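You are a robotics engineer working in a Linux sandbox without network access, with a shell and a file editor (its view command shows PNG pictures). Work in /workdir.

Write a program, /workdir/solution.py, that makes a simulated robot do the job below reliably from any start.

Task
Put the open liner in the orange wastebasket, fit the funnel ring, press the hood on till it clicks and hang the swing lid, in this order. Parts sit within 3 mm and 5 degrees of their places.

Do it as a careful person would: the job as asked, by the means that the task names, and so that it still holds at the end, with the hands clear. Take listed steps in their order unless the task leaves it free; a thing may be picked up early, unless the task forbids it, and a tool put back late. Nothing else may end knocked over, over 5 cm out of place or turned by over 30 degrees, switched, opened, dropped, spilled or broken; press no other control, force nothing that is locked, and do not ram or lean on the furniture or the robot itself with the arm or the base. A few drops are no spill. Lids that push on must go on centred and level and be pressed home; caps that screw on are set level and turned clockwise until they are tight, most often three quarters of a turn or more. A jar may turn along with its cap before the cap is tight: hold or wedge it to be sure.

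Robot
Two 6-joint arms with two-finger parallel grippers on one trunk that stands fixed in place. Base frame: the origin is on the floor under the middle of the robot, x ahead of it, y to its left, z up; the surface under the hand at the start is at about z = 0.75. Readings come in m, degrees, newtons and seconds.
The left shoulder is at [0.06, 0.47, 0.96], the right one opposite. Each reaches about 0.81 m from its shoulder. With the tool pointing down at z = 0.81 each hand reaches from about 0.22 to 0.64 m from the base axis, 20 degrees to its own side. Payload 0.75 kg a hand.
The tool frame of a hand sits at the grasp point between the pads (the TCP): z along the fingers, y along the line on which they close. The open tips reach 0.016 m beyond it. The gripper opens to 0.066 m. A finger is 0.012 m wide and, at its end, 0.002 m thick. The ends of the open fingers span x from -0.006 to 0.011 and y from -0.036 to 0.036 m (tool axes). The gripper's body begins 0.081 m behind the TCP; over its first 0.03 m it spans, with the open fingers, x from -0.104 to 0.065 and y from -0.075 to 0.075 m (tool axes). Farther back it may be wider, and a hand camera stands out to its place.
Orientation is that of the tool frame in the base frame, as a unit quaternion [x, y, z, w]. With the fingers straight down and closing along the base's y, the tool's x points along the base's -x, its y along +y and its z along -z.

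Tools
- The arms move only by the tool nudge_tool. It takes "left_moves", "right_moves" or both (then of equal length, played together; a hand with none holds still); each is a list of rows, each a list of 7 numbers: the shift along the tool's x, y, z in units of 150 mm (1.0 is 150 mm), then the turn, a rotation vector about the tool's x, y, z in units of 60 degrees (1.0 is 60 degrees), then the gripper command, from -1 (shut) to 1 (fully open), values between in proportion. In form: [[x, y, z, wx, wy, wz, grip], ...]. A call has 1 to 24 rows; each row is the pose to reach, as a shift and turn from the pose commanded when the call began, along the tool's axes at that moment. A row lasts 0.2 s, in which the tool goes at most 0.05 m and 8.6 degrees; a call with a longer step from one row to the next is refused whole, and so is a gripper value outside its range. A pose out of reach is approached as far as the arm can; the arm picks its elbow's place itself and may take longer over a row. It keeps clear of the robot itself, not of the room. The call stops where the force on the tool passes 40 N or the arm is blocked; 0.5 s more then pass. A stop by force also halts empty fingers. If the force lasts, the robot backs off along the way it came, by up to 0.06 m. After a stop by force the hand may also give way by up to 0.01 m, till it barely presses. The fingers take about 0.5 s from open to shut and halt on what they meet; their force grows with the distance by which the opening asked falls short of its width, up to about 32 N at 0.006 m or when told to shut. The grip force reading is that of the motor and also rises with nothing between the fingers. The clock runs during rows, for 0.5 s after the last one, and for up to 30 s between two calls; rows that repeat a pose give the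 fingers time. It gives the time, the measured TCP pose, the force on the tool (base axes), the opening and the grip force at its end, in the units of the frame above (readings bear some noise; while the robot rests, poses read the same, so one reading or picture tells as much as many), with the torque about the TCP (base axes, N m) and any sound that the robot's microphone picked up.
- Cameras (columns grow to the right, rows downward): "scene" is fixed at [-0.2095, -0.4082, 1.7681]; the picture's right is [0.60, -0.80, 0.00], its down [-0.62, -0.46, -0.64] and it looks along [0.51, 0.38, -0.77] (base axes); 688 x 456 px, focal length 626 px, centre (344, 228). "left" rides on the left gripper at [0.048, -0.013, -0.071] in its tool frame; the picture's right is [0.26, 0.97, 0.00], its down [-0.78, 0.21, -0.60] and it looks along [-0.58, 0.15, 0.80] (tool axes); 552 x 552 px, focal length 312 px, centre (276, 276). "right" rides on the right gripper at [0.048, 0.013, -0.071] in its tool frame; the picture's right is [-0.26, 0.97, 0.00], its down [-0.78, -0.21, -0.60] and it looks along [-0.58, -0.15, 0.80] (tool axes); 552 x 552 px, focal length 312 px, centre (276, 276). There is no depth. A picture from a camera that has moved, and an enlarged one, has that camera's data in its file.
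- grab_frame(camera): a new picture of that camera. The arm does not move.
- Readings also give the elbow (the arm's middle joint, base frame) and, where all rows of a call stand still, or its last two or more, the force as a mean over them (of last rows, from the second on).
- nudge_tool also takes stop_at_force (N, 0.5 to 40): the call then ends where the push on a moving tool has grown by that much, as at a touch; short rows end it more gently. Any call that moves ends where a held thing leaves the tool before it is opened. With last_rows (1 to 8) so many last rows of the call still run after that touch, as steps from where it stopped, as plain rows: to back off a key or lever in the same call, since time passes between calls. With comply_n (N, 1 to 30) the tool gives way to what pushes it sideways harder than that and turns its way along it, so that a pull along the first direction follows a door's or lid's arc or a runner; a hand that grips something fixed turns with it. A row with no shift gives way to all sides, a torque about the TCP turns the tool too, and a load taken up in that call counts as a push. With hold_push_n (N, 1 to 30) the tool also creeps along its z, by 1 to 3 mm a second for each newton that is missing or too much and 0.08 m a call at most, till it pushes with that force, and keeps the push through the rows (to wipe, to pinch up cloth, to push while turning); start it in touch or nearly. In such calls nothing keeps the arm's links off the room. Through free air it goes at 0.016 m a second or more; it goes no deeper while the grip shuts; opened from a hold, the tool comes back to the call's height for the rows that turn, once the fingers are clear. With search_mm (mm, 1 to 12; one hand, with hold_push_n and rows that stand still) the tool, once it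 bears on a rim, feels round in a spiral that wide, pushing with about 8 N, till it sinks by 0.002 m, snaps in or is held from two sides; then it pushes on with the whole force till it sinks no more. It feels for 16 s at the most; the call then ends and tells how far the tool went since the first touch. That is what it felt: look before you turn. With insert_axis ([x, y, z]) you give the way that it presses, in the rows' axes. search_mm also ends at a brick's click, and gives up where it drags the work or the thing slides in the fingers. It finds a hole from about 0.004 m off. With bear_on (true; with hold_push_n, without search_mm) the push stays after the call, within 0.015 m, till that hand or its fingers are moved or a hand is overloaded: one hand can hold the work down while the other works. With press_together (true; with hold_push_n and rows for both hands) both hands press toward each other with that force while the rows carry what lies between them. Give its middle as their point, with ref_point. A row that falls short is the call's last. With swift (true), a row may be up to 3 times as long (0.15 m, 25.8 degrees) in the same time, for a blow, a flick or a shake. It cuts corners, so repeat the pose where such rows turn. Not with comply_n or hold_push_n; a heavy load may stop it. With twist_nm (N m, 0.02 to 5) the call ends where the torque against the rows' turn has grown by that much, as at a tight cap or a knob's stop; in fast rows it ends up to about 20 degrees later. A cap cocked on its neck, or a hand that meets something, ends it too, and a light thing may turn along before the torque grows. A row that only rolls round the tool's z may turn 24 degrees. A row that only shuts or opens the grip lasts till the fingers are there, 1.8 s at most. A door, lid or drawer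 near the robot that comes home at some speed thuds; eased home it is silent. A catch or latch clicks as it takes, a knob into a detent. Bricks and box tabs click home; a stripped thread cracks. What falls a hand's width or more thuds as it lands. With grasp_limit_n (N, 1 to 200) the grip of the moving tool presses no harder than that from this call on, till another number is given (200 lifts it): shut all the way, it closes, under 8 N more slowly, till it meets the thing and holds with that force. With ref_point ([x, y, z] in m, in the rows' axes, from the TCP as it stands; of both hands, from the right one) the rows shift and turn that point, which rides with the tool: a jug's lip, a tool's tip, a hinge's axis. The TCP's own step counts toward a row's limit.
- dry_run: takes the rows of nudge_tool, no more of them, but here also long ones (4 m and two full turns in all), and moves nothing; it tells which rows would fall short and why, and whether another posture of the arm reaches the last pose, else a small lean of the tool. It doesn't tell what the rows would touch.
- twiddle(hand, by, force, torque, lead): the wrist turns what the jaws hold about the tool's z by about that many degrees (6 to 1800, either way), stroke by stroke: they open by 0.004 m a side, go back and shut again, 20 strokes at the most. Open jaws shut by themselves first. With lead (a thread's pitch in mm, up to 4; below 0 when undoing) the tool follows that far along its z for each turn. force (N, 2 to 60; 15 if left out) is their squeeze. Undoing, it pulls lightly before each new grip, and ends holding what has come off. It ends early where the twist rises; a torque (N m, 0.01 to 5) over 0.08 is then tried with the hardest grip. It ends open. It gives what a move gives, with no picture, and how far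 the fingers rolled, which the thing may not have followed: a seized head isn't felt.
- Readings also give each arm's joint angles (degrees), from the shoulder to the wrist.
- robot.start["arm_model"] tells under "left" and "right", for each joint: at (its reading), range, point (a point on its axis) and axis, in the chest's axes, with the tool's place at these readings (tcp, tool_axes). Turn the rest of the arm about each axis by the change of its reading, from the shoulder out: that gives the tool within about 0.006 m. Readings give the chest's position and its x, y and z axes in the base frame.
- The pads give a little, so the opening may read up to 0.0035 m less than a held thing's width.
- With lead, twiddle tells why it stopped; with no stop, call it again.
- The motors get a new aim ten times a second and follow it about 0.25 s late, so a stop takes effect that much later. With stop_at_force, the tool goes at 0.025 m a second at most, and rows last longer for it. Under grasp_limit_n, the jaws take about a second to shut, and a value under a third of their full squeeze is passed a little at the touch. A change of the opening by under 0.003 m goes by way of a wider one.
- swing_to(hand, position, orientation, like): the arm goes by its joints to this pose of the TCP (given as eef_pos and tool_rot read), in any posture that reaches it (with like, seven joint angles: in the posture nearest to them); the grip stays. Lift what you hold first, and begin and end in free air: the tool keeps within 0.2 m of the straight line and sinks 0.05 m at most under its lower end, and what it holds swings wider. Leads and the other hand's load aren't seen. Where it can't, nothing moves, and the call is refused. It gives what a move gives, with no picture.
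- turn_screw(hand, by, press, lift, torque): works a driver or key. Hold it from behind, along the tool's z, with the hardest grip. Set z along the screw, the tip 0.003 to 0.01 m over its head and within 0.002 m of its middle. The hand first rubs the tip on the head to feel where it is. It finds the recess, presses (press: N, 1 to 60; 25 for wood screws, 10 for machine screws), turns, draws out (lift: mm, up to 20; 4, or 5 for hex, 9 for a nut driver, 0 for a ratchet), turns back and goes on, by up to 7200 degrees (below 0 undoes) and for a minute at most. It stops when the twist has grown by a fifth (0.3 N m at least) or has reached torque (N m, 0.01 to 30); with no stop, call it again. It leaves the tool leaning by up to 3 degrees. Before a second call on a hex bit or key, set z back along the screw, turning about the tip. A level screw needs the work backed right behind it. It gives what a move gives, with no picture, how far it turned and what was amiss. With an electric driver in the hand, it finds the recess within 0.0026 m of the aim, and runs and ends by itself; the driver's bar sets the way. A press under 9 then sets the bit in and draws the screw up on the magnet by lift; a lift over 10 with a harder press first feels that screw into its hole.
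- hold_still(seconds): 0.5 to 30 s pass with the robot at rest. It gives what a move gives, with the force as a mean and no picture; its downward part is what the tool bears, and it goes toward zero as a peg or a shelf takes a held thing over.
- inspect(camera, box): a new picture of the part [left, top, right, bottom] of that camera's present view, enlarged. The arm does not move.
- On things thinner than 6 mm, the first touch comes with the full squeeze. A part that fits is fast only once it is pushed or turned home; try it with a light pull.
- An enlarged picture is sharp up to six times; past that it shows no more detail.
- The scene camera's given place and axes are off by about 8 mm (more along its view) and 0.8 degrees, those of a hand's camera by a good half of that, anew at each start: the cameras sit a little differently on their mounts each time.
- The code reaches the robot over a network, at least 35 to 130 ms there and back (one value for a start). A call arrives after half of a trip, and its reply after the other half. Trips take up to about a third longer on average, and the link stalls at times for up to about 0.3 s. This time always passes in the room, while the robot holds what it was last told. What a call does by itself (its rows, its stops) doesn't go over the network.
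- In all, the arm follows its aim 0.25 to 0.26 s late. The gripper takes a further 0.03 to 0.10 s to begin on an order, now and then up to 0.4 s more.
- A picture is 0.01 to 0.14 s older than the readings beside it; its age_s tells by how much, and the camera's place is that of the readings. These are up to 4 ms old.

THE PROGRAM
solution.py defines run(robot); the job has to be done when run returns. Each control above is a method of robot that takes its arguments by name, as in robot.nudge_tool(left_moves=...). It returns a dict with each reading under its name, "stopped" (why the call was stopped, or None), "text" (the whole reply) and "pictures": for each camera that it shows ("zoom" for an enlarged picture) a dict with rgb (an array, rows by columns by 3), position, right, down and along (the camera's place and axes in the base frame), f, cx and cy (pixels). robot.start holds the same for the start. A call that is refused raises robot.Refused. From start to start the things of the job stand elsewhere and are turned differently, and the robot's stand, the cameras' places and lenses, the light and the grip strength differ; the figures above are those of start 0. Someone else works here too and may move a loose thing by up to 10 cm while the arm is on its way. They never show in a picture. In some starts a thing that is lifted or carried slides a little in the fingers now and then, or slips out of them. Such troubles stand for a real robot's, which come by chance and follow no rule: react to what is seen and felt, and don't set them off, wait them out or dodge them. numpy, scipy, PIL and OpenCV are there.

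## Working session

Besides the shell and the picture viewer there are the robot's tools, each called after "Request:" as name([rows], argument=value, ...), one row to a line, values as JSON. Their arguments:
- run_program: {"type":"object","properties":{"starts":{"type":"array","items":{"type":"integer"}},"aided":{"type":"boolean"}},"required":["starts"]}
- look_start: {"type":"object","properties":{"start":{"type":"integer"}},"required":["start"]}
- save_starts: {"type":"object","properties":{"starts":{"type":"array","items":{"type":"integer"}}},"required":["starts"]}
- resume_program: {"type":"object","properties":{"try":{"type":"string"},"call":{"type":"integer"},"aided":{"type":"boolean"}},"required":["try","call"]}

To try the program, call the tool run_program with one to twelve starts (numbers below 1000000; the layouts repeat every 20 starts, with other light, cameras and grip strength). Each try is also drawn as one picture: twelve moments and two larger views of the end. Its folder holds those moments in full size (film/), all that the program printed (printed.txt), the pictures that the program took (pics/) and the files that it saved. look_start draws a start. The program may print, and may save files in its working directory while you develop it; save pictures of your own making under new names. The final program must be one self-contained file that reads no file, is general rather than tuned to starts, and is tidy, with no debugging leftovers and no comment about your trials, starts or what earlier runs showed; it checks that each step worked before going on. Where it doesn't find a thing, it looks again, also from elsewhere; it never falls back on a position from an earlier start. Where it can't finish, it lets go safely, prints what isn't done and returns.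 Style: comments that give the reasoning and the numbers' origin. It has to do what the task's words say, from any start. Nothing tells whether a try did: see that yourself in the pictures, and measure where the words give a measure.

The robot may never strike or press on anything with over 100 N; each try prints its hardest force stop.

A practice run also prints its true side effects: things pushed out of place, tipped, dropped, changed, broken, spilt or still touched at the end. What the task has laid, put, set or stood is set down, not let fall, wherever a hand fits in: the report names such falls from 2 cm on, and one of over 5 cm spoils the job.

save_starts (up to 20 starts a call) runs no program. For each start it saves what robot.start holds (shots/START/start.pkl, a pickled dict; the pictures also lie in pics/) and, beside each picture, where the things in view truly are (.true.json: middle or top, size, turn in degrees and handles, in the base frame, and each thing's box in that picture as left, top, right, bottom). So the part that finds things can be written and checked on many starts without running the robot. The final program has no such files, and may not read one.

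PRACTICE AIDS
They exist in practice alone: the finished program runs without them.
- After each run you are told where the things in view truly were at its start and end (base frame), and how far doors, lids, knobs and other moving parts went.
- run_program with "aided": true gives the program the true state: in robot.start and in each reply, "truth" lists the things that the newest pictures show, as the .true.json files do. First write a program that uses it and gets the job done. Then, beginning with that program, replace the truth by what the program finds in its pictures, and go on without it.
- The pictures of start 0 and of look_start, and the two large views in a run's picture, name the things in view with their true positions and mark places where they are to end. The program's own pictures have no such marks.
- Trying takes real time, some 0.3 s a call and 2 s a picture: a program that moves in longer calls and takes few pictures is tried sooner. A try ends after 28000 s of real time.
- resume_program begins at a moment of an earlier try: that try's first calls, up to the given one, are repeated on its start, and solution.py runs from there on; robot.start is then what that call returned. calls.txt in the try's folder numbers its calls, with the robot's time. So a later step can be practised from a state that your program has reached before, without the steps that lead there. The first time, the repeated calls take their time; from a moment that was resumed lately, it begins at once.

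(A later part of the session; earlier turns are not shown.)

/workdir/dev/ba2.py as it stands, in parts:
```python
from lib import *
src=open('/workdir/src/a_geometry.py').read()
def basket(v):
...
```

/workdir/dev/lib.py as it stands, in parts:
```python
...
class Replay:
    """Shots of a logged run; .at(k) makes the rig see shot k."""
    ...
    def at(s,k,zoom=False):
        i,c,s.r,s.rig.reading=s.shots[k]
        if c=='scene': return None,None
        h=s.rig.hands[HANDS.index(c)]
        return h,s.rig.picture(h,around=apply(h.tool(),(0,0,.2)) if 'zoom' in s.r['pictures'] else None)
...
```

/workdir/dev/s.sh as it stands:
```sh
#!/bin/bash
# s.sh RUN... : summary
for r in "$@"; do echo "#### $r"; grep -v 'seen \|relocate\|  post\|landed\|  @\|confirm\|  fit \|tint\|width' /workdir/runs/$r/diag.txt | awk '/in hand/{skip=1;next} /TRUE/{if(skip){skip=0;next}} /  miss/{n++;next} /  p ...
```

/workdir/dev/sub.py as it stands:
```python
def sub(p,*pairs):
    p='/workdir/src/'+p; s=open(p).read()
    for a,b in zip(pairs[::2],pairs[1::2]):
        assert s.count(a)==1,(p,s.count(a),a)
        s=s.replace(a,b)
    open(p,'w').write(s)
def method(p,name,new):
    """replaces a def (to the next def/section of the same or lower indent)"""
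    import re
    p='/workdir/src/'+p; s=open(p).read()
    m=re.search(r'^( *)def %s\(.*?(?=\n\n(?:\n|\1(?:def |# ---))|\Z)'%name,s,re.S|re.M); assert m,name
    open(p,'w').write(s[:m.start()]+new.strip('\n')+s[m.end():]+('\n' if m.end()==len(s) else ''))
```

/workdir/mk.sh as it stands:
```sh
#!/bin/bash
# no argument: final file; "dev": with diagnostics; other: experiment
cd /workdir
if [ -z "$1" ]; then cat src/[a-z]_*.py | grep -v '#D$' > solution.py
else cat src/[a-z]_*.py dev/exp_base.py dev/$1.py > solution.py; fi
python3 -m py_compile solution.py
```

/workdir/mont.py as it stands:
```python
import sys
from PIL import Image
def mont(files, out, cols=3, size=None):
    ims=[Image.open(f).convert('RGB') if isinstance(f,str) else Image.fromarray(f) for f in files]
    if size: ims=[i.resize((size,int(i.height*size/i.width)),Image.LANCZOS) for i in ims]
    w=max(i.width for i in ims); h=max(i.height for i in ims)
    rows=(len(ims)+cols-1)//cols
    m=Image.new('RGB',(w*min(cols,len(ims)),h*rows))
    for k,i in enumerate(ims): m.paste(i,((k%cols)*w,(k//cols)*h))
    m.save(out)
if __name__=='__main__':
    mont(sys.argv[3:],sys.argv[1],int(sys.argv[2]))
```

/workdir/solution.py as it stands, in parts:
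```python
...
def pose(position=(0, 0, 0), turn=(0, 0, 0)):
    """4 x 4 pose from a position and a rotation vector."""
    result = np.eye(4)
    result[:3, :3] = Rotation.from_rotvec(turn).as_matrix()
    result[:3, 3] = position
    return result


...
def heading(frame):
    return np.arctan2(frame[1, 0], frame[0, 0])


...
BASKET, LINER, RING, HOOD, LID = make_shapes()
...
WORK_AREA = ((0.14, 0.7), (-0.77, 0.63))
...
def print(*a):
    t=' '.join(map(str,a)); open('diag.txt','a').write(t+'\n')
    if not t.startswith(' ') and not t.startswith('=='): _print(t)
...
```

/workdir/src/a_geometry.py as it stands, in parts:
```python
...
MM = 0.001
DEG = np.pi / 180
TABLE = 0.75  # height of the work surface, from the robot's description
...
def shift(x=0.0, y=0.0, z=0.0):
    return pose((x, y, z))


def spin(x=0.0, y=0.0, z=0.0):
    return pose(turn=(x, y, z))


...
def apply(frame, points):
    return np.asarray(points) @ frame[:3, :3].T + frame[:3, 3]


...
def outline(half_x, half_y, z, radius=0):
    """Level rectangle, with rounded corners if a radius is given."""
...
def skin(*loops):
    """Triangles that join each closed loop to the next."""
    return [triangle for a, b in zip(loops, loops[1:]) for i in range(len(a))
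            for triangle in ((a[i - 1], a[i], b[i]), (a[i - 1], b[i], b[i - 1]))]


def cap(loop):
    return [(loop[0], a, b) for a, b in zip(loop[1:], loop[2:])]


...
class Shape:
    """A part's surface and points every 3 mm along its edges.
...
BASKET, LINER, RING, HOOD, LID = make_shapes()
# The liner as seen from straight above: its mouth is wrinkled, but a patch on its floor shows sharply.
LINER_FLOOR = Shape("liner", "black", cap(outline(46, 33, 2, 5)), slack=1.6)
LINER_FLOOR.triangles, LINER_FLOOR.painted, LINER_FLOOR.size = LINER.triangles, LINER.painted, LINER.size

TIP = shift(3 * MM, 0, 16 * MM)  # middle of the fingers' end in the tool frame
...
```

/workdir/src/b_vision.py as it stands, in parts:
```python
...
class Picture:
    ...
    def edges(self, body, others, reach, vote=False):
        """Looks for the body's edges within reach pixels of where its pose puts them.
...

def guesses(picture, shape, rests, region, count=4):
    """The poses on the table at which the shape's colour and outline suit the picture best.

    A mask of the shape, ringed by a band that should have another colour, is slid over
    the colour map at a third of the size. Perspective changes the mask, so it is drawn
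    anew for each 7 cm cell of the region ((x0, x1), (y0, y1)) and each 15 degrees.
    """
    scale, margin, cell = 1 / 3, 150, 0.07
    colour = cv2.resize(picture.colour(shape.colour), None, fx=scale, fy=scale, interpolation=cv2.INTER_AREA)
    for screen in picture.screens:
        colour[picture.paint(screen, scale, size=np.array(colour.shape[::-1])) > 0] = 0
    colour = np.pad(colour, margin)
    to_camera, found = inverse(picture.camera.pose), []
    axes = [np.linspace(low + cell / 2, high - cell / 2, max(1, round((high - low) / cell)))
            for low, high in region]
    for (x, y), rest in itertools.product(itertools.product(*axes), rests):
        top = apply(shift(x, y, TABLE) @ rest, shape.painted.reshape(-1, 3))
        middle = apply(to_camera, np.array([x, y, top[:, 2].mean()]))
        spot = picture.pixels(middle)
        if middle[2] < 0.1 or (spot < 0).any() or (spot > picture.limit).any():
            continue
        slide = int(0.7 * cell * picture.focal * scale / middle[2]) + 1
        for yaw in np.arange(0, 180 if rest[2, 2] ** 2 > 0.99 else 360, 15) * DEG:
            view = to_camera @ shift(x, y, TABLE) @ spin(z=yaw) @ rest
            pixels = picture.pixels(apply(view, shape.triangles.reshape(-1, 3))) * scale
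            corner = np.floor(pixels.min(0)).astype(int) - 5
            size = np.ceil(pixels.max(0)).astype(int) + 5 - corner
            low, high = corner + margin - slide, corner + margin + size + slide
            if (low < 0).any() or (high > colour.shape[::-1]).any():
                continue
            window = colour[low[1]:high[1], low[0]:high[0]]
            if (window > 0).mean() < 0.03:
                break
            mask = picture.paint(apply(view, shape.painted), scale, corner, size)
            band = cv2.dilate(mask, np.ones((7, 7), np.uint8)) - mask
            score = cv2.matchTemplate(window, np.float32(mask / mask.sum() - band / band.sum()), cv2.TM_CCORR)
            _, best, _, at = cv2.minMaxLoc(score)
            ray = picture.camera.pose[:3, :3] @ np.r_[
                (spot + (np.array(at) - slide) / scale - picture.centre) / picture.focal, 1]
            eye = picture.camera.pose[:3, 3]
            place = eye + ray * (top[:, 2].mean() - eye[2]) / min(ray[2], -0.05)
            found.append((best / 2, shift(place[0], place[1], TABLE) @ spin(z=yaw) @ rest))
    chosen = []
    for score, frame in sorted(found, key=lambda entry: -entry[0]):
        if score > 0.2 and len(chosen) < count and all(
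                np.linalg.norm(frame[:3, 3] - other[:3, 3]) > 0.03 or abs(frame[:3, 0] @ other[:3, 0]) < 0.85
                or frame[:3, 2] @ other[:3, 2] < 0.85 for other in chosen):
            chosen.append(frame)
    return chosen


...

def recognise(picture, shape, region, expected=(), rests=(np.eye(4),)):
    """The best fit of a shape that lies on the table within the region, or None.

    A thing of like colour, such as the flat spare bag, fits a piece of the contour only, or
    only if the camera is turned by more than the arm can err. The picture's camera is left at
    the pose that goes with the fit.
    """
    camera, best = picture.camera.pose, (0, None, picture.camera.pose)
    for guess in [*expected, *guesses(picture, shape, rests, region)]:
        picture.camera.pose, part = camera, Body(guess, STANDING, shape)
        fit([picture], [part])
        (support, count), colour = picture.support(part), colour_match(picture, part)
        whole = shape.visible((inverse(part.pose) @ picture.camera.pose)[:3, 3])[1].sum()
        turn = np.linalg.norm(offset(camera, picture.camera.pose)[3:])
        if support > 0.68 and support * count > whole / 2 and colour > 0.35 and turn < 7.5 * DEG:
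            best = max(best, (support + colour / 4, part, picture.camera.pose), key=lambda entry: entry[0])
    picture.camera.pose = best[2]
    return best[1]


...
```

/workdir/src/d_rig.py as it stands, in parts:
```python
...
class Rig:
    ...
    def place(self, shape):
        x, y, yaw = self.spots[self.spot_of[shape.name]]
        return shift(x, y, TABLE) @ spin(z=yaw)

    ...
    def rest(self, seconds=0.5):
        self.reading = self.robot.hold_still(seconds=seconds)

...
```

```bash
cd /workdir/dev && cat > ed.py <<'E'
from sub import *
sub('a_geometry.py','''LINER_FLOOR = Shape("liner", "black", cap(outline(46, 33, 2, 5)), slack=1.6)
LINER_FLOOR.triangles, LINER_FLOOR.painted, LINER_FLOOR.size = LINER.triangles, LINER.painted, LINER.size
''','''# A collar blanks out the dark gap around it, where reflections pass for the basket's edges.
LINER_FLOOR = Shape("liner", "black", cap(outline(46, 33, 2, 5)), slack=1.6)
LINER_FLOOR.triangles = np.r_[LINER.triangles, MM * np.array(skin(outline(60.8, 47.5, 100), outline(80, 67, 100)))]
LINER_FLOOR.painted, LINER_FLOOR.size = LINER.painted, LINER.size
''')
sub('b_vision.py','def guesses(picture, shape, rests, region, count=4):','def guesses(picture, shape, region, count=4):',
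'''    for (x, y), rest in itertools.product(itertools.product(*axes), rests):
        top = apply(shift(x, y, TABLE) @ rest, shape.painted.reshape(-1, 3))
        middle = apply(to_camera, np.array([x, y, top[:, 2].mean()]))
''','''    height = TABLE + shape.painted[:, :, 2].mean()
    for x, y in itertools.product(*axes):
        middle = apply(to_camera, (x, y, height))
''',
'''        for yaw in np.arange(0, 180 if rest[2, 2] ** 2 > 0.99 else 360, 15) * DEG:
            view = to_camera @ shift(x, y, TABLE) @ spin(z=yaw) @ rest
''','''        for yaw in np.arange(0, 180, 15) * DEG:
            view = to_camera @ shift(x, y, TABLE) @ spin(z=yaw)
''',
'''            place = eye + ray * (top[:, 2].mean() - eye[2]) / min(ray[2], -0.05)
            found.append((best / 2, shift(place[0], place[1], TABLE) @ spin(z=yaw) @ rest))
''','''            place = eye + ray * (height - eye[2]) / min(ray[2], -0.05)
            found.append((best / 2, shift(place[0], place[1], TABLE) @ spin(z=yaw)))
''',
''' abs(frame[:3, 0] @ other[:3, 0]) < 0.85
                or frame[:3, 2] @ other[:3, 2] < 0.85 for other in chosen):''',''' abs(frame[:3, 0] @ other[:3, 0]) < 0.85
                for other in chosen):''',
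'def recognise(picture, shape, region, expected=(), rests=(np.eye(4),)):','def recognise(picture, shape, region, expected):',
'guesses(picture, shape, rests, region)','guesses(picture, shape, region)')
E
python3 ed.py; ./s.sh 043_start323 | sed -n '/== hood/,$p'; grep -n -A12 'askew' ../runs/043_start323/diag.txt | head -5;  grep -B14 'askew' ../runs/043_start323/diag.txt | cut -c1-220
```

```text
== hood ['r 61,0/0 l 8 t 31 c0'] 695.2
(2 looks) went in [-5.5 3.4 11.9 | 0.4 0.4 -0.2] highest 12.9 [3.5, 1.3, 8.8]
(2 looks) went in [-3.1 -0.3 7.1 | -0.2 -0.4 1.7] highest 7.9 [6.6, 4.4, 6.9]
 sits [-1.9 -0.8 6.8 | -0.2 -4.7 1.4]
 TRUE hood [-5.4 -0. 97. ] yaw 0.0 tilt 5 0 
The hood sits askew; once more.
== hood ['r 61,0/0 l16 t -1 c1'] 831.5
(2 looks) went in [-0.6 2.1 -0.5 | 0.3 -0.6 0.6] highest 0.7 [-0.9, -0.2, -1.0]
 sits [1.2 0.6 3.1 | -0.8 -0.1 0.5]
 TRUE hood [ 0. 0. 92.] yaw 0.0 tilt 0 0 
 press [30.0 -57.0 18.0 | -10.2 33.7 -83.9] [-30.0 57.0 18.0 | -16.5 15.2 93.4]
 push 0.75 [-4.8, 4.6, 5.8] [-3.5, -2.0, 5.6] [ 2. -1.6 7.3] [2. 1.1 6. ]
 !! 488 nudge_tool snap None
 push 1.0 [-5.4, 6.3, 7.3] [0.3, 0.4, 7.9] [ 2.1 -1.8 6.5] [1.8 1.1 5. ]
== swing lid ['l 0,0/0 l 8 t -55 c2', 'r 0,0/0 l48 t -64 c9'] 972.9
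(2 looks) went in [0.3 0.6 0.6 | -0.2 -0.1 -0.3] highest 0.8 [0.8, 1.9, -1.0]
 sits [-1.9 -0.5 0.9 | -0.0 -0.3 0.0]
Done.
cpu 114
207:The hood sits askew; once more.
208-== hood ['r 61,0/0 l16 t  -1 c1'] 831.5
209-  relocate 0.91/599 [-0.1 -5.5 0.0 | -0.0 -0.0 0.1]
210-  seen left wastebasket 12 [0.0 -0.0 5.8 | 0.6 0.3 -0.0]
211-  post [ 201. -249.  384.]
  in hand [2.0 1.3 -4.4 | 2.3 -0.3 -0.1] at [-9.8 10.9 30.6 | -4.8 -4.1 -0.1] 0.0046
   TRUE hood [-14.   15.9 120. ] yaw 0.0 tilt 7 0  basket [0.484, -0.098, 0.825] 158.0
  miss [0.4 0.7 -2.1 | 0.0 -0.1 -0.1]
  fit 1 of 1 0.78/409 0.76/212 0.84/337 0.81/125 0.92/90 0.89/103 cam [0.4 0.5 -0.5 | 0.0 -0.5 0.7] basket [-0.6 -1.2 0.1 | 0.0 0.0 -1.8]
  tint 0.81
  in hand [2.3 0.9 -5.2 | 3.3 -1.1 0.6] at [-1.1 -2.3 12.1 | -0.2 -0.4 1.7] 0.0046
   TRUE hood [ -4.5   0.4 102. ] yaw 0.0 tilt 1 0  basket [0.484, -0.097, 0.825] 158.0
  went in [-3.1 -0.3 7.1 | -0.2 -0.4 1.7] highest 7.9 [6.6, 4.4, 6.9]
  @ 400 release
  @ 404 inspect
  fit 2 of 2 0.78/464 0.78/124 0.88/455 0.45/217 cam [-0.6 -0.8 -0.1 | 0.0 -0.2 -0.1] basket [1.4 -0.7 0.1 | 0.1 0.3 0.2]
  tint 0.87
  sits [-1.9 -0.8 6.8 | -0.2 -4.7 1.4]
   TRUE hood [-5.4 -0.  97. ] yaw 0.0 tilt 5 0  basket [0.484, -0.097, 0.825] 158.0
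The hood sits askew; once more.
```

```bash
cd /workdir && ./mk.sh && python3 dev/t_unused.py; awk 'length>120' solution.py; wc -l solution.py; grep -n '#D\|fmt(\|tru(\|desc(\|open(' solution.py; grep -n 'print(' solution.py; cd dev && cat > t_rec.py <<'E'
from lib import *
import time
R=Replay('044_start355')
for k in range(2):
    h,p=R.at(k); t=time.time()
    for sh in (BASKET,LINER,LID):
        b=recognise(p,sh,WORK_AREA,[]); print(k,sh.name,None if b is None else (b.pose[:2,3].round(3),round(heading(b.pose)/DEG)))
    print(time.time()-t)
E
python3 t_rec.py
```

```text
undefined set()
1979 solution.py
1938:            print(f"The liner stays {np.hypot(*place[:2, 3]) / MM:.0f} mm off the middle.")
1959:                print(f"The {shape.name} sits askew; once more.")
1961:                print(f"Trouble: {trouble}.")
1973:        print(f"Giving up: {trouble}.")
1977:        print(f"The hands are not parked: {trouble}.")
1979:    print("Not done: " + ", ".join(missing) if missing else "Done.")
0 wastebasket None
0 liner None
0 swing lid (array([0.325, 0.308]), 85)
2.395944833755493
1 wastebasket None
1 liner (array([0.381, 0.105]), 94)
1 swing lid (array([0.328, 0.315]), 85)
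2.947856903076172
```

Request:
run_program(starts=[400,401,403,404,406,407,408,409,410,411], aided=false)

```text
start 400: the program ran to its end; ended at 987 s after 466 calls; force stops 0; side effects: none; picture: runs/045_start400/film.png
truly, at the start (base frame, m): open liner middle [0.32, 0.205, 0.808]; desk bin top [0.395, 0.02, 0.754], turned -90.0 degrees; funnel ring middle [0.328, -0.165, 0.762], turned 64.0 degrees; swing lid middle [0.278, 0.473, 0.772], turned -10.0 degrees; basket hood middle [0.351, -0.373, 0.778], turned -87.0 degrees; orange wastebasket middle [0.395, 0.02, 0.825], turned -90.0 degrees; spare bin bag middle [0.562, 0.276, 0.757]; paper cup middle [0.62, 0.12, 0.806], turned -90.0 degrees; empty can middle [0.71, 0.21, 0.807], turned -90.0 degrees; cleaning cloth middle [0.7, -0.082, 0.753], its own corners [[0.562, 0.038, 0.753], [0.58, -0.218, 0.753], [0.837, -0.202, 0.754], [0.821, 0.056, 0.755]], 100% lying open; sponge middle [0.6, -0.34, 0.766]
truly, at the end (base frame, m): open liner middle [0.394, 0.021, 0.812]; funnel ring middle [0.396, 0.023, 0.89], turned -88.0 degrees; swing lid middle [0.396, 0.022, 0.931], turned -88.0 degrees; basket hood middle [0.396, 0.023, 0.916], turned 92.0 degrees; basket leaflet middle [0.466, 0.596, 0.857], turned -87.0 degrees
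truly, parts that move: spray bottle trigger turns from 0 (shut) to 20 (open) degrees: -0 at the start, -0 to -0 on the way, -0 at the end
Trouble: a move ended early (stopped in row 3 (right hand): the held thing left the tool; the commanded pose is now the measured one).
Trouble: the hood is not where it was.
Done.

start 401: the program ran to its end; ended at 807 s after 386 calls; force stops 0; side effects: none; picture: runs/045_start401/film.png
truly, at the start (base frame, m): open liner middle [0.37, 0.205, 0.808]; desk bin top [0.398, 0.026, 0.754], turned 124.0 degrees; funnel ring middle [0.388, -0.171, 0.762], turned -1.0 degrees; swing lid middle [0.344, 0.348, 0.772], turned -95.0 degrees; basket hood middle [0.466, -0.352, 0.778], turned 171.0 degrees; orange wastebasket middle [0.398, 0.026, 0.825], turned 124.0 degrees; paper cup middle [0.67, 0.12, 0.806], turned -90.0 degrees; spare bin bag middle [0.612, 0.276, 0.757]
truly, at the end (base frame, m): open liner middle [0.399, 0.025, 0.812]; funnel ring middle [0.399, 0.024, 0.89], turned -55.0 degrees; swing lid middle [0.399, 0.024, 0.931], turned -55.0 degrees; basket hood middle [0.399, 0.024, 0.916], turned -55.0 degrees; basket leaflet middle [0.519, 0.595, 0.857], turned -82.0 degrees
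truly, parts that move: spray bottle trigger turns from 0 (shut) to 20 (open) degrees: -0 at the start, -0 to -0 on the way, -0 at the end
Trouble: the hood is not where it was.
Done.

start 403: the program ran to its end; ended at 1505 s after 714 calls; force stops 0; side effects: none; picture: runs/045_start403/film.png
truly, at the start (base frame, m): open liner middle [0.47, 0.055, 0.808]; funnel ring middle [0.545, -0.322, 0.762], turned -2.0 degrees; swing lid middle [0.426, 0.306, 0.772], turned 95.0 degrees; basket hood middle [0.504, -0.537, 0.778], turned -53.0 degrees; orange wastebasket middle [0.484, -0.098, 0.825], turned 159.0 degrees
truly, at the end (base frame, m): open liner middle [0.48, -0.096, 0.812]; funnel ring middle [0.482, -0.097, 0.89], turned -20.0 degrees; swing lid middle [0.484, -0.097, 0.931], turned -20.0 degrees; basket hood middle [0.483, -0.096, 0.916], turned -20.0 degrees
The liner stays 4 mm off the middle.
Trouble: the hood is not where it was.
Trouble: the hood and the basket do not show as they should.
Trouble: the wastebasket is not where it was.
Done.

start 404: the program ran to its end; ended at 929 s after 433 calls; force stops 0; side effects: none; picture: runs/045_start404/film.png
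truly, at the start (base frame, m): open liner middle [0.37, 0.105, 0.808]; funnel ring middle [0.366, -0.226, 0.762], turned 178.0 degrees; swing lid middle [0.341, 0.304, 0.772], turned 94.0 degrees; basket hood middle [0.383, -0.398, 0.778], turned -19.0 degrees; orange wastebasket middle [0.433, -0.065, 0.825], turned 178.0 degrees; spare bin bag middle [0.612, 0.176, 0.757]; paper cup middle [0.67, 0.02, 0.806], turned -90.0 degrees
truly, at the end (base frame, m): open liner middle [0.434, -0.067, 0.812]; funnel ring middle [0.433, -0.066, 0.89], turned 178.0 degrees; swing lid middle [0.433, -0.066, 0.931], turned 178.0 degrees; basket hood middle [0.433, -0.066, 0.916], turned -2.0 degrees; basket leaflet middle [0.517, 0.477, 0.857], turned -80.0 degrees
Trouble: the funnel ring is not where it was.
Done.

start 406: the program ran to its end; ended at 917 s after 431 calls; force stops 0; side effects: none; picture: runs/045_start406/film.png
truly, at the start (base frame, m): open liner middle [0.47, 0.205, 0.808]; funnel ring middle [0.481, -0.193, 0.762], turned -83.0 degrees; swing lid middle [0.443, 0.426, 0.772], turned 96.0 degrees; basket hood middle [0.487, -0.398, 0.778], turned 76.0 degrees; orange wastebasket middle [0.572, 0.012, 0.825], turned 111.0 degrees
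truly, at the end (base frame, m): open liner middle [0.574, 0.013, 0.813]; funnel ring middle [0.572, 0.012, 0.89], turned -67.0 degrees; swing lid middle [0.571, 0.013, 0.931], turned 113.0 degrees; basket hood middle [0.572, 0.012, 0.916], turned 113.0 degrees
truly, parts that move: spray bottle trigger turns from 0 (shut) to 20 (open) degrees: -0 at the start, -0 to -0 on the way, -0 at the end
Trouble: the hood is not where it was.
Done.

start 407: the program ran to its end; ended at 701 s after 315 calls; force stops 0; side effects: none; picture: runs/045_start407/film.png
truly, at the start (base frame, m): open liner middle [0.42, 0.055, 0.808]; desk bin top [0.389, -0.097, 0.754], turned -88.0 degrees; funnel ring middle [0.519, -0.335, 0.762], turned 138.0 degrees; swing lid middle [0.371, 0.269, 0.772], turned -91.0 degrees; basket hood middle [0.489, -0.608, 0.778], turned 20.0 degrees; orange wastebasket middle [0.389, -0.097, 0.825], turned -88.0 degrees; spare bin bag middle [0.662, 0.126, 0.757]; paper cup middle [0.72, -0.03, 0.806], turned -90.0 degrees
truly, at the end (base frame, m): open liner middle [0.389, -0.095, 0.812]; funnel ring middle [0.389, -0.097, 0.89], turned 93.0 degrees; swing lid middle [0.389, -0.096, 0.931], turned -87.0 degrees; basket hood middle [0.389, -0.097, 0.916], turned 93.0 degrees; basket leaflet middle [0.558, 0.413, 0.857], turned -79.0 degrees
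truly, parts that move: spray bottle trigger turns from 0 (shut) to 20 (open) degrees: -0 at the start, -0 to -0 on the way, -0 at the end
Trouble: the hood is not where it was.
Done.

start 408: the program ran to its end; ended at 583 s after 297 calls; force stops 0; side effects: none; picture: runs/045_start408/film.png
truly, at the start (base frame, m): open liner middle [0.32, 0.205, 0.808]; funnel ring middle [0.436, -0.169, 0.762], turned 22.0 degrees; swing lid middle [0.299, 0.33, 0.772], turned -179.0 degrees; basket hood middle [0.38, -0.37, 0.778], turned 31.0 degrees; orange wastebasket middle [0.416, 0.029, 0.825], turned -112.0 degrees; spare bin bag middle [0.562, 0.276, 0.757]; paper cup middle [0.62, 0.12, 0.806], turned -90.0 degrees; empty can middle [0.71, 0.21, 0.807], turned -90.0 degrees; basket leaflet middle [0.474, 0.578, 0.857], turned -82.0 degrees; mug middle [0.72, 0.34, 0.797], turned 110.0 degrees
truly, at the end (base frame, m): open liner middle [0.416, 0.027, 0.812]; funnel ring middle [0.416, 0.029, 0.89], turned 68.0 degrees; swing lid middle [0.415, 0.027, 0.931], turned 69.0 degrees; basket hood middle [0.416, 0.029, 0.916], turned 69.0 degrees; basket leaflet middle [0.474, 0.578, 0.857], turned -82.0 degrees
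truly, parts that move: spray bottle trigger turns from 0 (shut) to 20 (open) degrees: -0 at the start, -0 to -0 on the way, -0 at the end
Done.

start 409: the program ran to its end; ended at 901 s after 442 calls; force stops 0; side effects: none; picture: runs/045_start409/film.png
truly, at the start (base frame, m): open liner middle [0.37, 0.205, 0.808]; funnel ring middle [0.42, -0.158, 0.762], turned 89.0 degrees; swing lid middle [0.352, 0.397, 0.772], turned 107.0 degrees; basket hood middle [0.442, -0.411, 0.778], turned 9.0 degrees; orange wastebasket middle [0.419, 0.024, 0.825], turned -14.0 degrees
truly, at the end (base frame, m): open liner middle [0.418, 0.025, 0.812]; funnel ring middle [0.418, 0.024, 0.89], turned 165.0 degrees; swing lid middle [0.417, 0.024, 0.931], turned 166.0 degrees; basket hood middle [0.418, 0.024, 0.916], turned -15.0 degrees; basket leaflet middle [0.518, 0.571, 0.857], turned -89.0 degrees
truly, parts that move: spray bottle trigger turns from 0 (shut) to 20 (open) degrees: -0 at the start, -0 to -0 on the way, -0 at the end
Trouble: a move ended early (stopped in row 22 (left hand): the held thing left the tool; the commanded pose is now the measured one).
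Done.

start 410: the program ran to its end; ended at 728 s after 351 calls; force stops 0; side effects: none; picture: runs/045_start410/film.png
truly, at the start (base frame, m): open liner middle [0.37, 0.155, 0.808]; desk bin top [0.377, -0.003, 0.754], turned 149.0 degrees; funnel ring middle [0.461, -0.225, 0.762], turned 160.0 degrees; swing lid middle [0.345, 0.296, 0.772], turned -84.0 degrees; basket hood middle [0.39, -0.418, 0.778], turned 166.0 degrees; orange wastebasket middle [0.377, -0.003, 0.825], turned 149.0 degrees; spare bin bag middle [0.612, 0.226, 0.757]; paper cup middle [0.67, 0.07, 0.806], turned -90.0 degrees
truly, at the end (base frame, m): open liner middle [0.376, -0.002, 0.812]; funnel ring middle [0.377, -0.004, 0.89], turned 150.0 degrees; swing lid middle [0.378, -0.003, 0.931], turned 150.0 degrees; basket hood middle [0.377, -0.003, 0.916], turned 150.0 degrees; basket leaflet middle [0.526, 0.511, 0.857], turned -85.0 degrees
truly, parts that move: spray bottle trigger turns from 0 (shut) to 20 (open) degrees: -0 at the start, -0 to -0 on the way, -0 at the end
Trouble: the funnel ring is not where it was.
Done.

start 411: the program ran to its end; ended at 1013 s after 464 calls; force stops 0; side effects: none; picture: runs/045_start411/film.png
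truly, at the start (base frame, m): open liner middle [0.42, 0.205, 0.808]; desk bin top [0.397, 0.046, 0.754], turned 104.0 degrees; funnel ring middle [0.473, -0.162, 0.762], turned 5.0 degrees; swing lid middle [0.373, 0.481, 0.772], turned -87.0 degrees; basket hood middle [0.427, -0.326, 0.778], turned -89.0 degrees; orange wastebasket middle [0.397, 0.046, 0.825], turned 104.0 degrees; spare bin bag middle [0.662, 0.276, 0.757]
truly, at the end (base frame, m): open liner middle [0.399, 0.047, 0.812]; funnel ring middle [0.399, 0.047, 0.89], turned 105.0 degrees; swing lid middle [0.399, 0.048, 0.931], turned -75.0 degrees; basket hood middle [0.399, 0.047, 0.916], turned 105.0 degrees; basket leaflet middle [0.541, 0.566, 0.857], turned -92.0 degrees
truly, parts that move: spray bottle trigger turns from 0 (shut) to 20 (open) degrees: -0 at the start, -0 to -0 on the way, -0 at the end
Trouble: the hood is not where it was.
Done.
```

```bash
cd /workdir && cp solution.py good_045.py && ls runs/045_start403 runs/045_start403/film && ls runs/045_start403/pics | wc -l && cat runs/045_start403/printed.txt && grep -v nudge_tool runs/045_start403/calls.txt | cut -c1-110 | awk '{printf "%s | ", $0} NR%3==0{print ""}' | head -70
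```

```text
runs/045_start403:
calls.txt
film
film.png
pics
printed.txt
solution.py

runs/045_start403/film:
00_0s.png
01_55s.png
02_100s.png
03_162s.png
04_226s.png
05_352s.png
06_494s.png
07_723s.png
08_846s.png
09_1056s.png
10_1238s.png
11_1505s.png
318
The liner stays 4 mm off the middle.
Trouble: the hood is not where it was.
Trouble: the hood and the basket do not show as they should.
Trouble: the wastebasket is not where it was.
Done.
4 10.2 s grab_frame | 6 15.5 s grab_frame | 8 20.9 s grab_frame | 
11 30.8 s grab_frame | 13 35.5 s grab_frame | 15 41.2 s grab_frame | 
19 55.3 s grab_frame | 23 68.2 s grab_frame | 28 86.3 s grab_frame | 
30 88.2 s grab_frame | 39 103.8 s grab_frame | 52 135.6 s grab_frame | 
54 139.2 s grab_frame | 58 152.5 s hold_still | 59 152.6 s inspect | 
61 155.2 s hold_still | 62 155.3 s inspect | 65 161.7 s grab_frame | 
67 163.8 s grab_frame | 76 179.1 s grab_frame | 81 189.1 s hold_still | 
82 189.2 s inspect | 84 191.4 s hold_still | 85 191.5 s inspect | 
87 196.9 s hold_still | 88 197.0 s inspect | 90 199.2 s hold_still | 
91 199.2 s inspect | 93 203.6 s hold_still | 94 203.7 s inspect | 
96 205.9 s hold_still | 97 206.0 s inspect | 111 238.4 s hold_still | 
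116 254.3 s hold_still | 117 254.4 s inspect | 121 266.9 s hold_still | 
122 266.9 s inspect | 126 276.2 s grab_frame | 142 307.0 s hold_still | 
145 313.2 s hold_still | 146 313.2 s inspect | 150 323.5 s hold_still | 
151 323.5 s inspect | 156 341.2 s grab_frame | 174 375.8 s hold_still | 
177 382.3 s hold_still | 178 382.3 s inspect | 183 400.2 s hold_still | 
184 400.2 s inspect | 189 415.8 s grab_frame | 205 446.2 s hold_still | 
209 459.1 s hold_still | 210 459.2 s inspect | 214 469.4 s hold_still | 
215 469.4 s inspect | 219 480.3 s grab_frame | 237 515.0 s hold_still | 
240 521.3 s hold_still | 241 521.4 s inspect | 245 532.6 s hold_still | 
246 532.7 s inspect | 251 549.0 s grab_frame | 267 579.7 s hold_still | 
271 592.5 s hold_still | 272 592.6 s inspect | 276 602.7 s hold_still | 
277 602.7 s inspect | 282 621.8 s hold_still | 283 621.8 s inspect | 
285 625.2 s hold_still | 286 625.2 s inspect | 289 634.4 s grab_frame | 
291 637.1 s grab_frame | 295 643.7 s grab_frame | 300 655.0 s hold_still | 
301 655.0 s inspect | 303 657.9 s hold_still | 304 658.0 s inspect | 
305 658.0 s grab_frame | 311 672.0 s hold_still | 312 672.0 s inspect | 
314 674.9 s hold_still | 315 674.9 s inspect | 316 675.0 s grab_frame | 
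320 692.2 s hold_still | 321 692.3 s inspect | 323 695.1 s hold_still | 
324 695.2 s inspect | 325 695.3 s grab_frame | 341 732.9 s hold_still | 
342 734.0 s hold_still | 343 734.0 s inspect | 345 736.9 s hold_still | 
346 736.9 s inspect | 350 750.4 s grab_frame | 362 776.6 s hold_still | 
365 782.0 s hold_still | 366 782.0 s inspect | 368 784.9 s hold_still | 
369 784.9 s inspect | 370 790.2 s hold_still | 371 790.2 s inspect | 
373 795.5 s hold_still | 374 795.5 s inspect | 377 801.8 s grab_frame | 
379 804.9 s grab_frame | 384 819.0 s grab_frame | 386 822.3 s grab_frame | 
388 824.8 s grab_frame | 390 827.2 s grab_frame | 392 830.8 s grab_frame | 
394 834.1 s grab_frame | 397 839.1 s grab_frame | 399 841.4 s grab_frame | 
403 858.3 s hold_still | 404 858.4 s inspect | 406 864.0 s hold_still | 
407 864.0 s inspect | 410 871.9 s grab_frame | 412 875.4 s grab_frame | 
418 885.8 s grab_frame | 424 899.6 s hold_still | 425 899.7 s inspect | 
427 903.3 s hold_still | 428 903.4 s inspect | 429 903.5 s grab_frame | 
433 914.6 s hold_still | 434 914.7 s inspect | 436 918.5 s hold_still | 
437 918.6 s inspect | 438 918.7 s grab_frame | 441 927.8 s hold_still | 
442 927.8 s inspect | 444 931.6 s hold_still | 445 931.7 s inspect | 
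446 931.8 s grab_frame | 458 977.5 s grab_frame | 460 982.5 s grab_frame | 
462 987.1 s grab_frame | 464 990.3 s grab_frame | 466 995.7 s grab_frame | 
468 1001.6 s grab_frame | 471 1007.8 s grab_frame | 473 1010.2 s grab_frame | 
475 1012.5 s grab_frame | 477 1015.9 s grab_frame | 479 1018.5 s grab_frame | 
481 1021.9 s grab_frame | 484 1025.4 s grab_frame | 486 1027.7 s grab_frame | 
488 1036.6 s hold_still | 491 1043.1 s hold_still | 492 1043.2 s inspect | 
494 1046.6 s hold_still | 495 1046.7 s inspect | 498 1057.3 s grab_frame | 
500 1060.6 s grab_frame | 502 1063.0 s grab_frame | 504 1065.5 s grab_frame | 
506 1068.6 s grab_frame | 508 1072.0 s grab_frame | 511 1077.1 s grab_frame | 
513 1079.3 s grab_frame | 517 1094.5 s hold_still | 518 1094.6 s inspect | 
520 1100.4 s hold_still | 521 1100.5 s inspect | 524 1108.8 s grab_frame | 
526 1112.4 s grab_frame | 532 1122.7 s grab_frame | 538 1136.7 s hold_still | 
539 1136.8 s inspect | 541 1140.4 s hold_still | 542 1140.4 s inspect | 
543 1140.5 s grab_frame | 547 1151.4 s hold_still | 548 1151.4 s inspect | 
550 1155.1 s hold_still | 551 1155.1 s inspect | 552 1155.2 s grab_frame | 
555 1166.8 s hold_still | 556 1166.9 s inspect | 558 1170.5 s hold_still | 
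559 1170.6 s inspect | 560 1170.7 s grab_frame | 565 1185.8 s hold_still | 
566 1186.8 s hold_still | 567 1186.9 s inspect | 569 1190.5 s hold_still | 
570 1190.6 s inspect | 574 1205.4 s grab_frame | 582 1220.5 s grab_frame | 
598 1261.7 s grab_frame | 600 1265.0 s grab_frame | 609 1280.6 s grab_frame | 
612 1284.3 s grab_frame | 624 1316.6 s grab_frame | 626 1319.4 s grab_frame | 
630 1332.8 s hold_still | 631 1332.9 s inspect | 634 1340.8 s grab_frame | 
636 1343.6 s grab_frame | 639 1352.9 s grab_frame | 641 1357.4 s grab_frame | 
645 1372.8 s hold_still | 646 1372.8 s inspect | 649 1383.3 s hold_still | 
650 1383.4 s inspect | 654 1397.0 s grab_frame | 656 1399.5 s grab_frame | 
```

View /workdir/runs/045_start403/film.png

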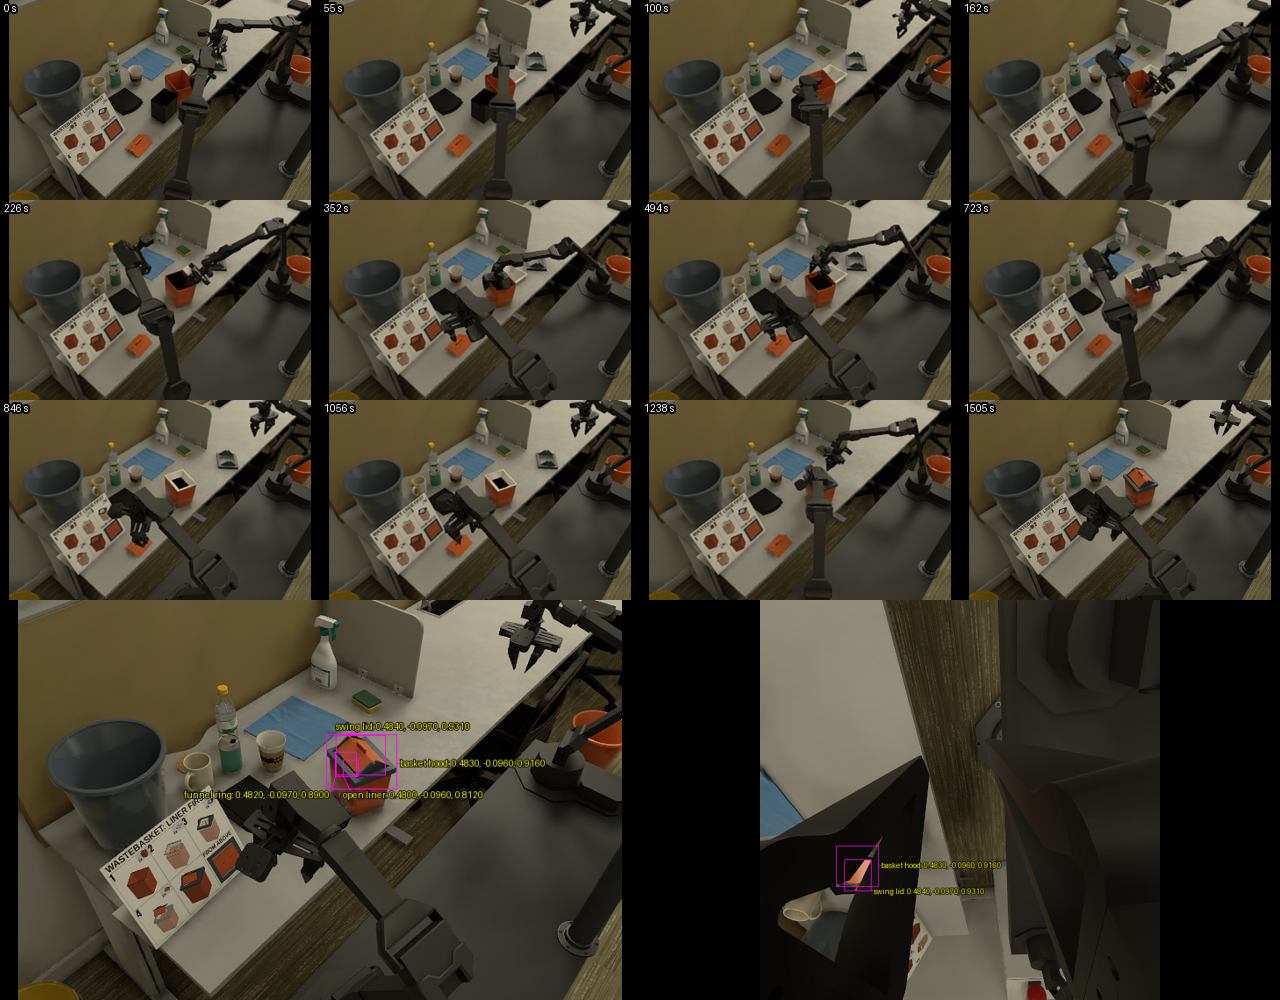

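View /workdir/runs/045_start400/film.png

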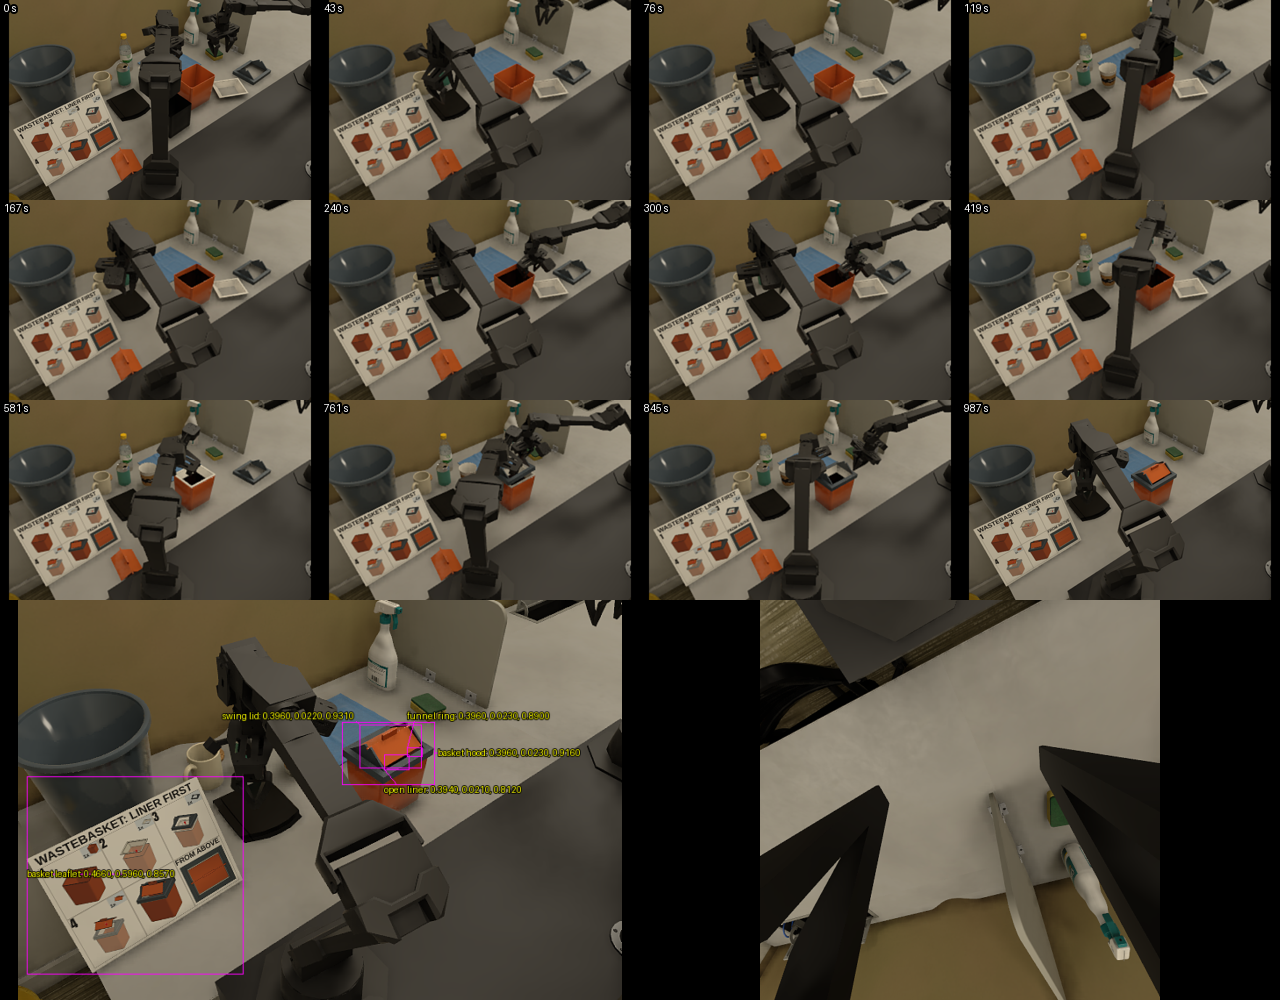

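View /workdir/runs/045_start409/film.png

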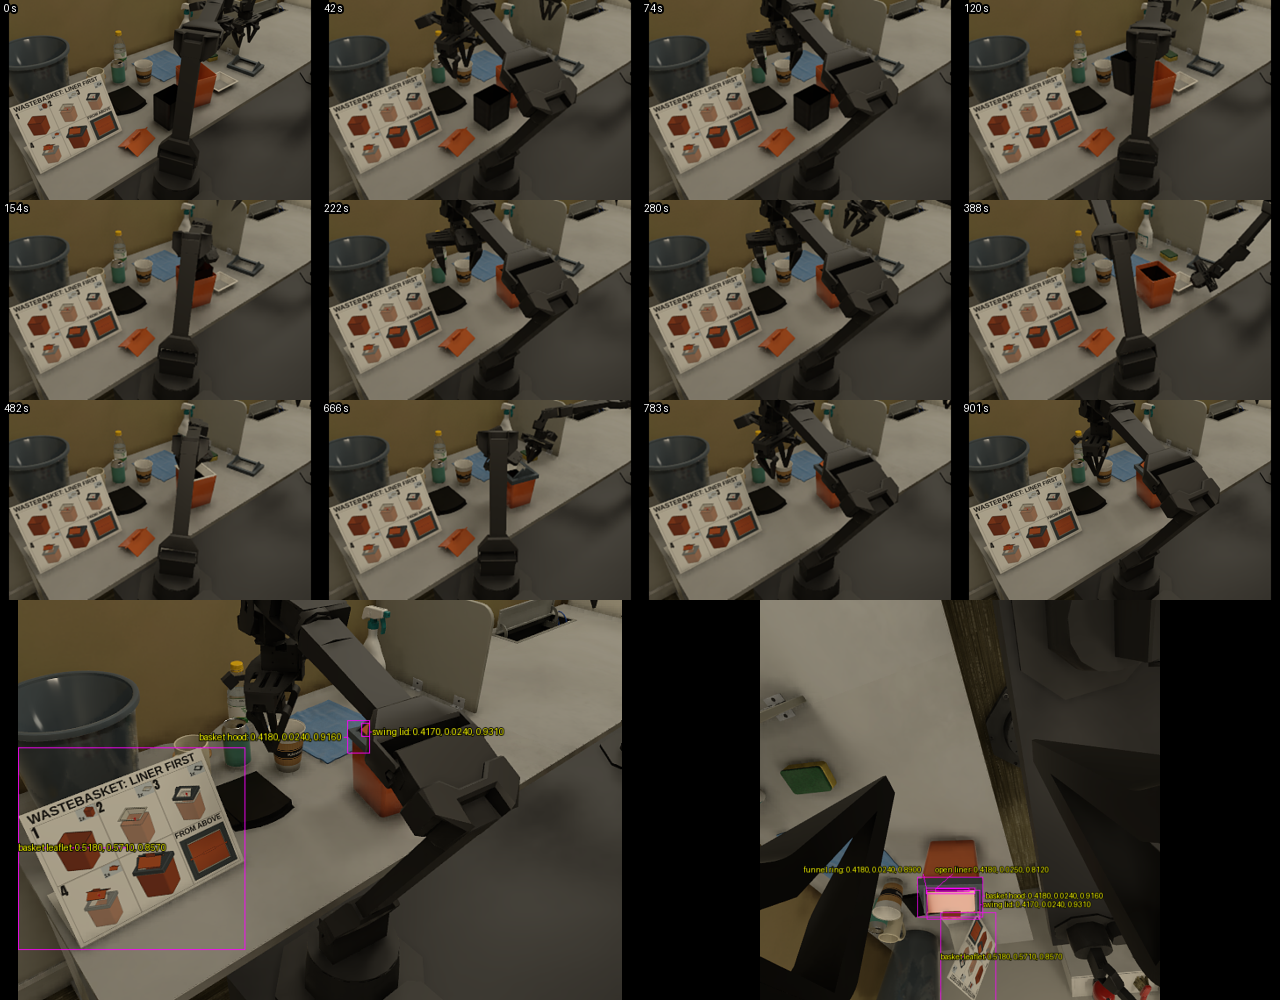

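```bash
cd /workdir && grep -n -i 'left the\|stopped\|thud' runs/045_start400/calls.txt runs/045_start409/calls.txt | cut -c1-200; head -3 runs/045_start400/calls.txt | cut -c1-200; ./mk.sh dev
```

```text
1 4.6 s nudge_tool
2 7.7 s nudge_tool
3 9.7 s nudge_tool
```

Request:
run_program(starts=[403,400,409], aided=true)

```text
start 403: the program ran to its end; ended at 1081 s after 494 calls; force stops 0; side effects: none; picture: runs/046_start403/film.png
truly, at the start (base frame, m): open liner middle [0.47, 0.055, 0.808]; funnel ring middle [0.545, -0.322, 0.762], turned -2.0 degrees; swing lid middle [0.426, 0.306, 0.772], turned 95.0 degrees; basket hood middle [0.504, -0.537, 0.778], turned -53.0 degrees; orange wastebasket middle [0.484, -0.098, 0.825], turned 159.0 degrees
truly, at the end (base frame, m): open liner middle [0.484, -0.099, 0.812]; funnel ring middle [0.484, -0.099, 0.89], turned -22.0 degrees; swing lid middle [0.485, -0.099, 0.931], turned -22.0 degrees; basket hood middle [0.484, -0.098, 0.916], turned -22.0 degrees
truly, parts that move: spray bottle trigger turns from 0 (shut) to 20 (open) degrees: -0 at the start, -0 to -0 on the way, -0 at the end
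Trouble: the wastebasket is not where it was.
Done.
cpu 139

start 400: the program ran to its end; ended at 778 s after 378 calls; force stops 0; side effects: none; picture: runs/046_start400/film.png
truly, at the start (base frame, m): open liner middle [0.32, 0.205, 0.808]; desk bin top [0.395, 0.02, 0.754], turned -90.0 degrees; funnel ring middle [0.328, -0.165, 0.762], turned 64.0 degrees; swing lid middle [0.278, 0.473, 0.772], turned -10.0 degrees; basket hood middle [0.351, -0.373, 0.778], turned -87.0 degrees; orange wastebasket middle [0.395, 0.02, 0.825], turned -90.0 degrees; spare bin bag middle [0.562, 0.276, 0.757]; paper cup middle [0.62, 0.12, 0.806], turned -90.0 degrees; empty can middle [0.71, 0.21, 0.807], turned -90.0 degrees; cleaning cloth middle [0.7, -0.082, 0.753], its own corners [[0.562, 0.038, 0.753], [0.58, -0.218, 0.753], [0.837, -0.202, 0.754], [0.821, 0.056, 0.755]], 100% lying open; sponge middle [0.6, -0.34, 0.766]
truly, at the end (base frame, m): open liner middle [0.396, 0.022, 0.812]; funnel ring middle [0.394, 0.02, 0.89], turned 91.0 degrees; swing lid middle [0.394, 0.022, 0.931], turned -89.0 degrees; basket hood middle [0.394, 0.02, 0.916], turned 91.0 degrees; basket leaflet middle [0.466, 0.596, 0.857], turned -87.0 degrees
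truly, parts that move: spray bottle trigger turns from 0 (shut) to 20 (open) degrees: -0 at the start, -0 to -0 on the way, -0 at the end
Trouble: the funnel ring is not where it was.
Done.
cpu 95

start 409: the program ran to its end; ended at 773 s after 385 calls; force stops 0; side effects: none; picture: runs/046_start409/film.png
truly, at the start (base frame, m): open liner middle [0.37, 0.205, 0.808]; funnel ring middle [0.42, -0.158, 0.762], turned 89.0 degrees; swing lid middle [0.352, 0.397, 0.772], turned 107.0 degrees; basket hood middle [0.442, -0.411, 0.778], turned 9.0 degrees; orange wastebasket middle [0.419, 0.024, 0.825], turned -14.0 degrees
truly, at the end (base frame, m): open liner middle [0.419, 0.025, 0.812]; funnel ring middle [0.419, 0.023, 0.89], turned 167.0 degrees; swing lid middle [0.419, 0.023, 0.931], turned 166.0 degrees; basket hood middle [0.419, 0.023, 0.916], turned -14.0 degrees; basket leaflet middle [0.518, 0.571, 0.857], turned -89.0 degrees
truly, parts that move: spray bottle trigger turns from 0 (shut) to 20 (open) degrees: -0 at the start, -0 to -0 on the way, -0 at the end
Done.
cpu 83
```

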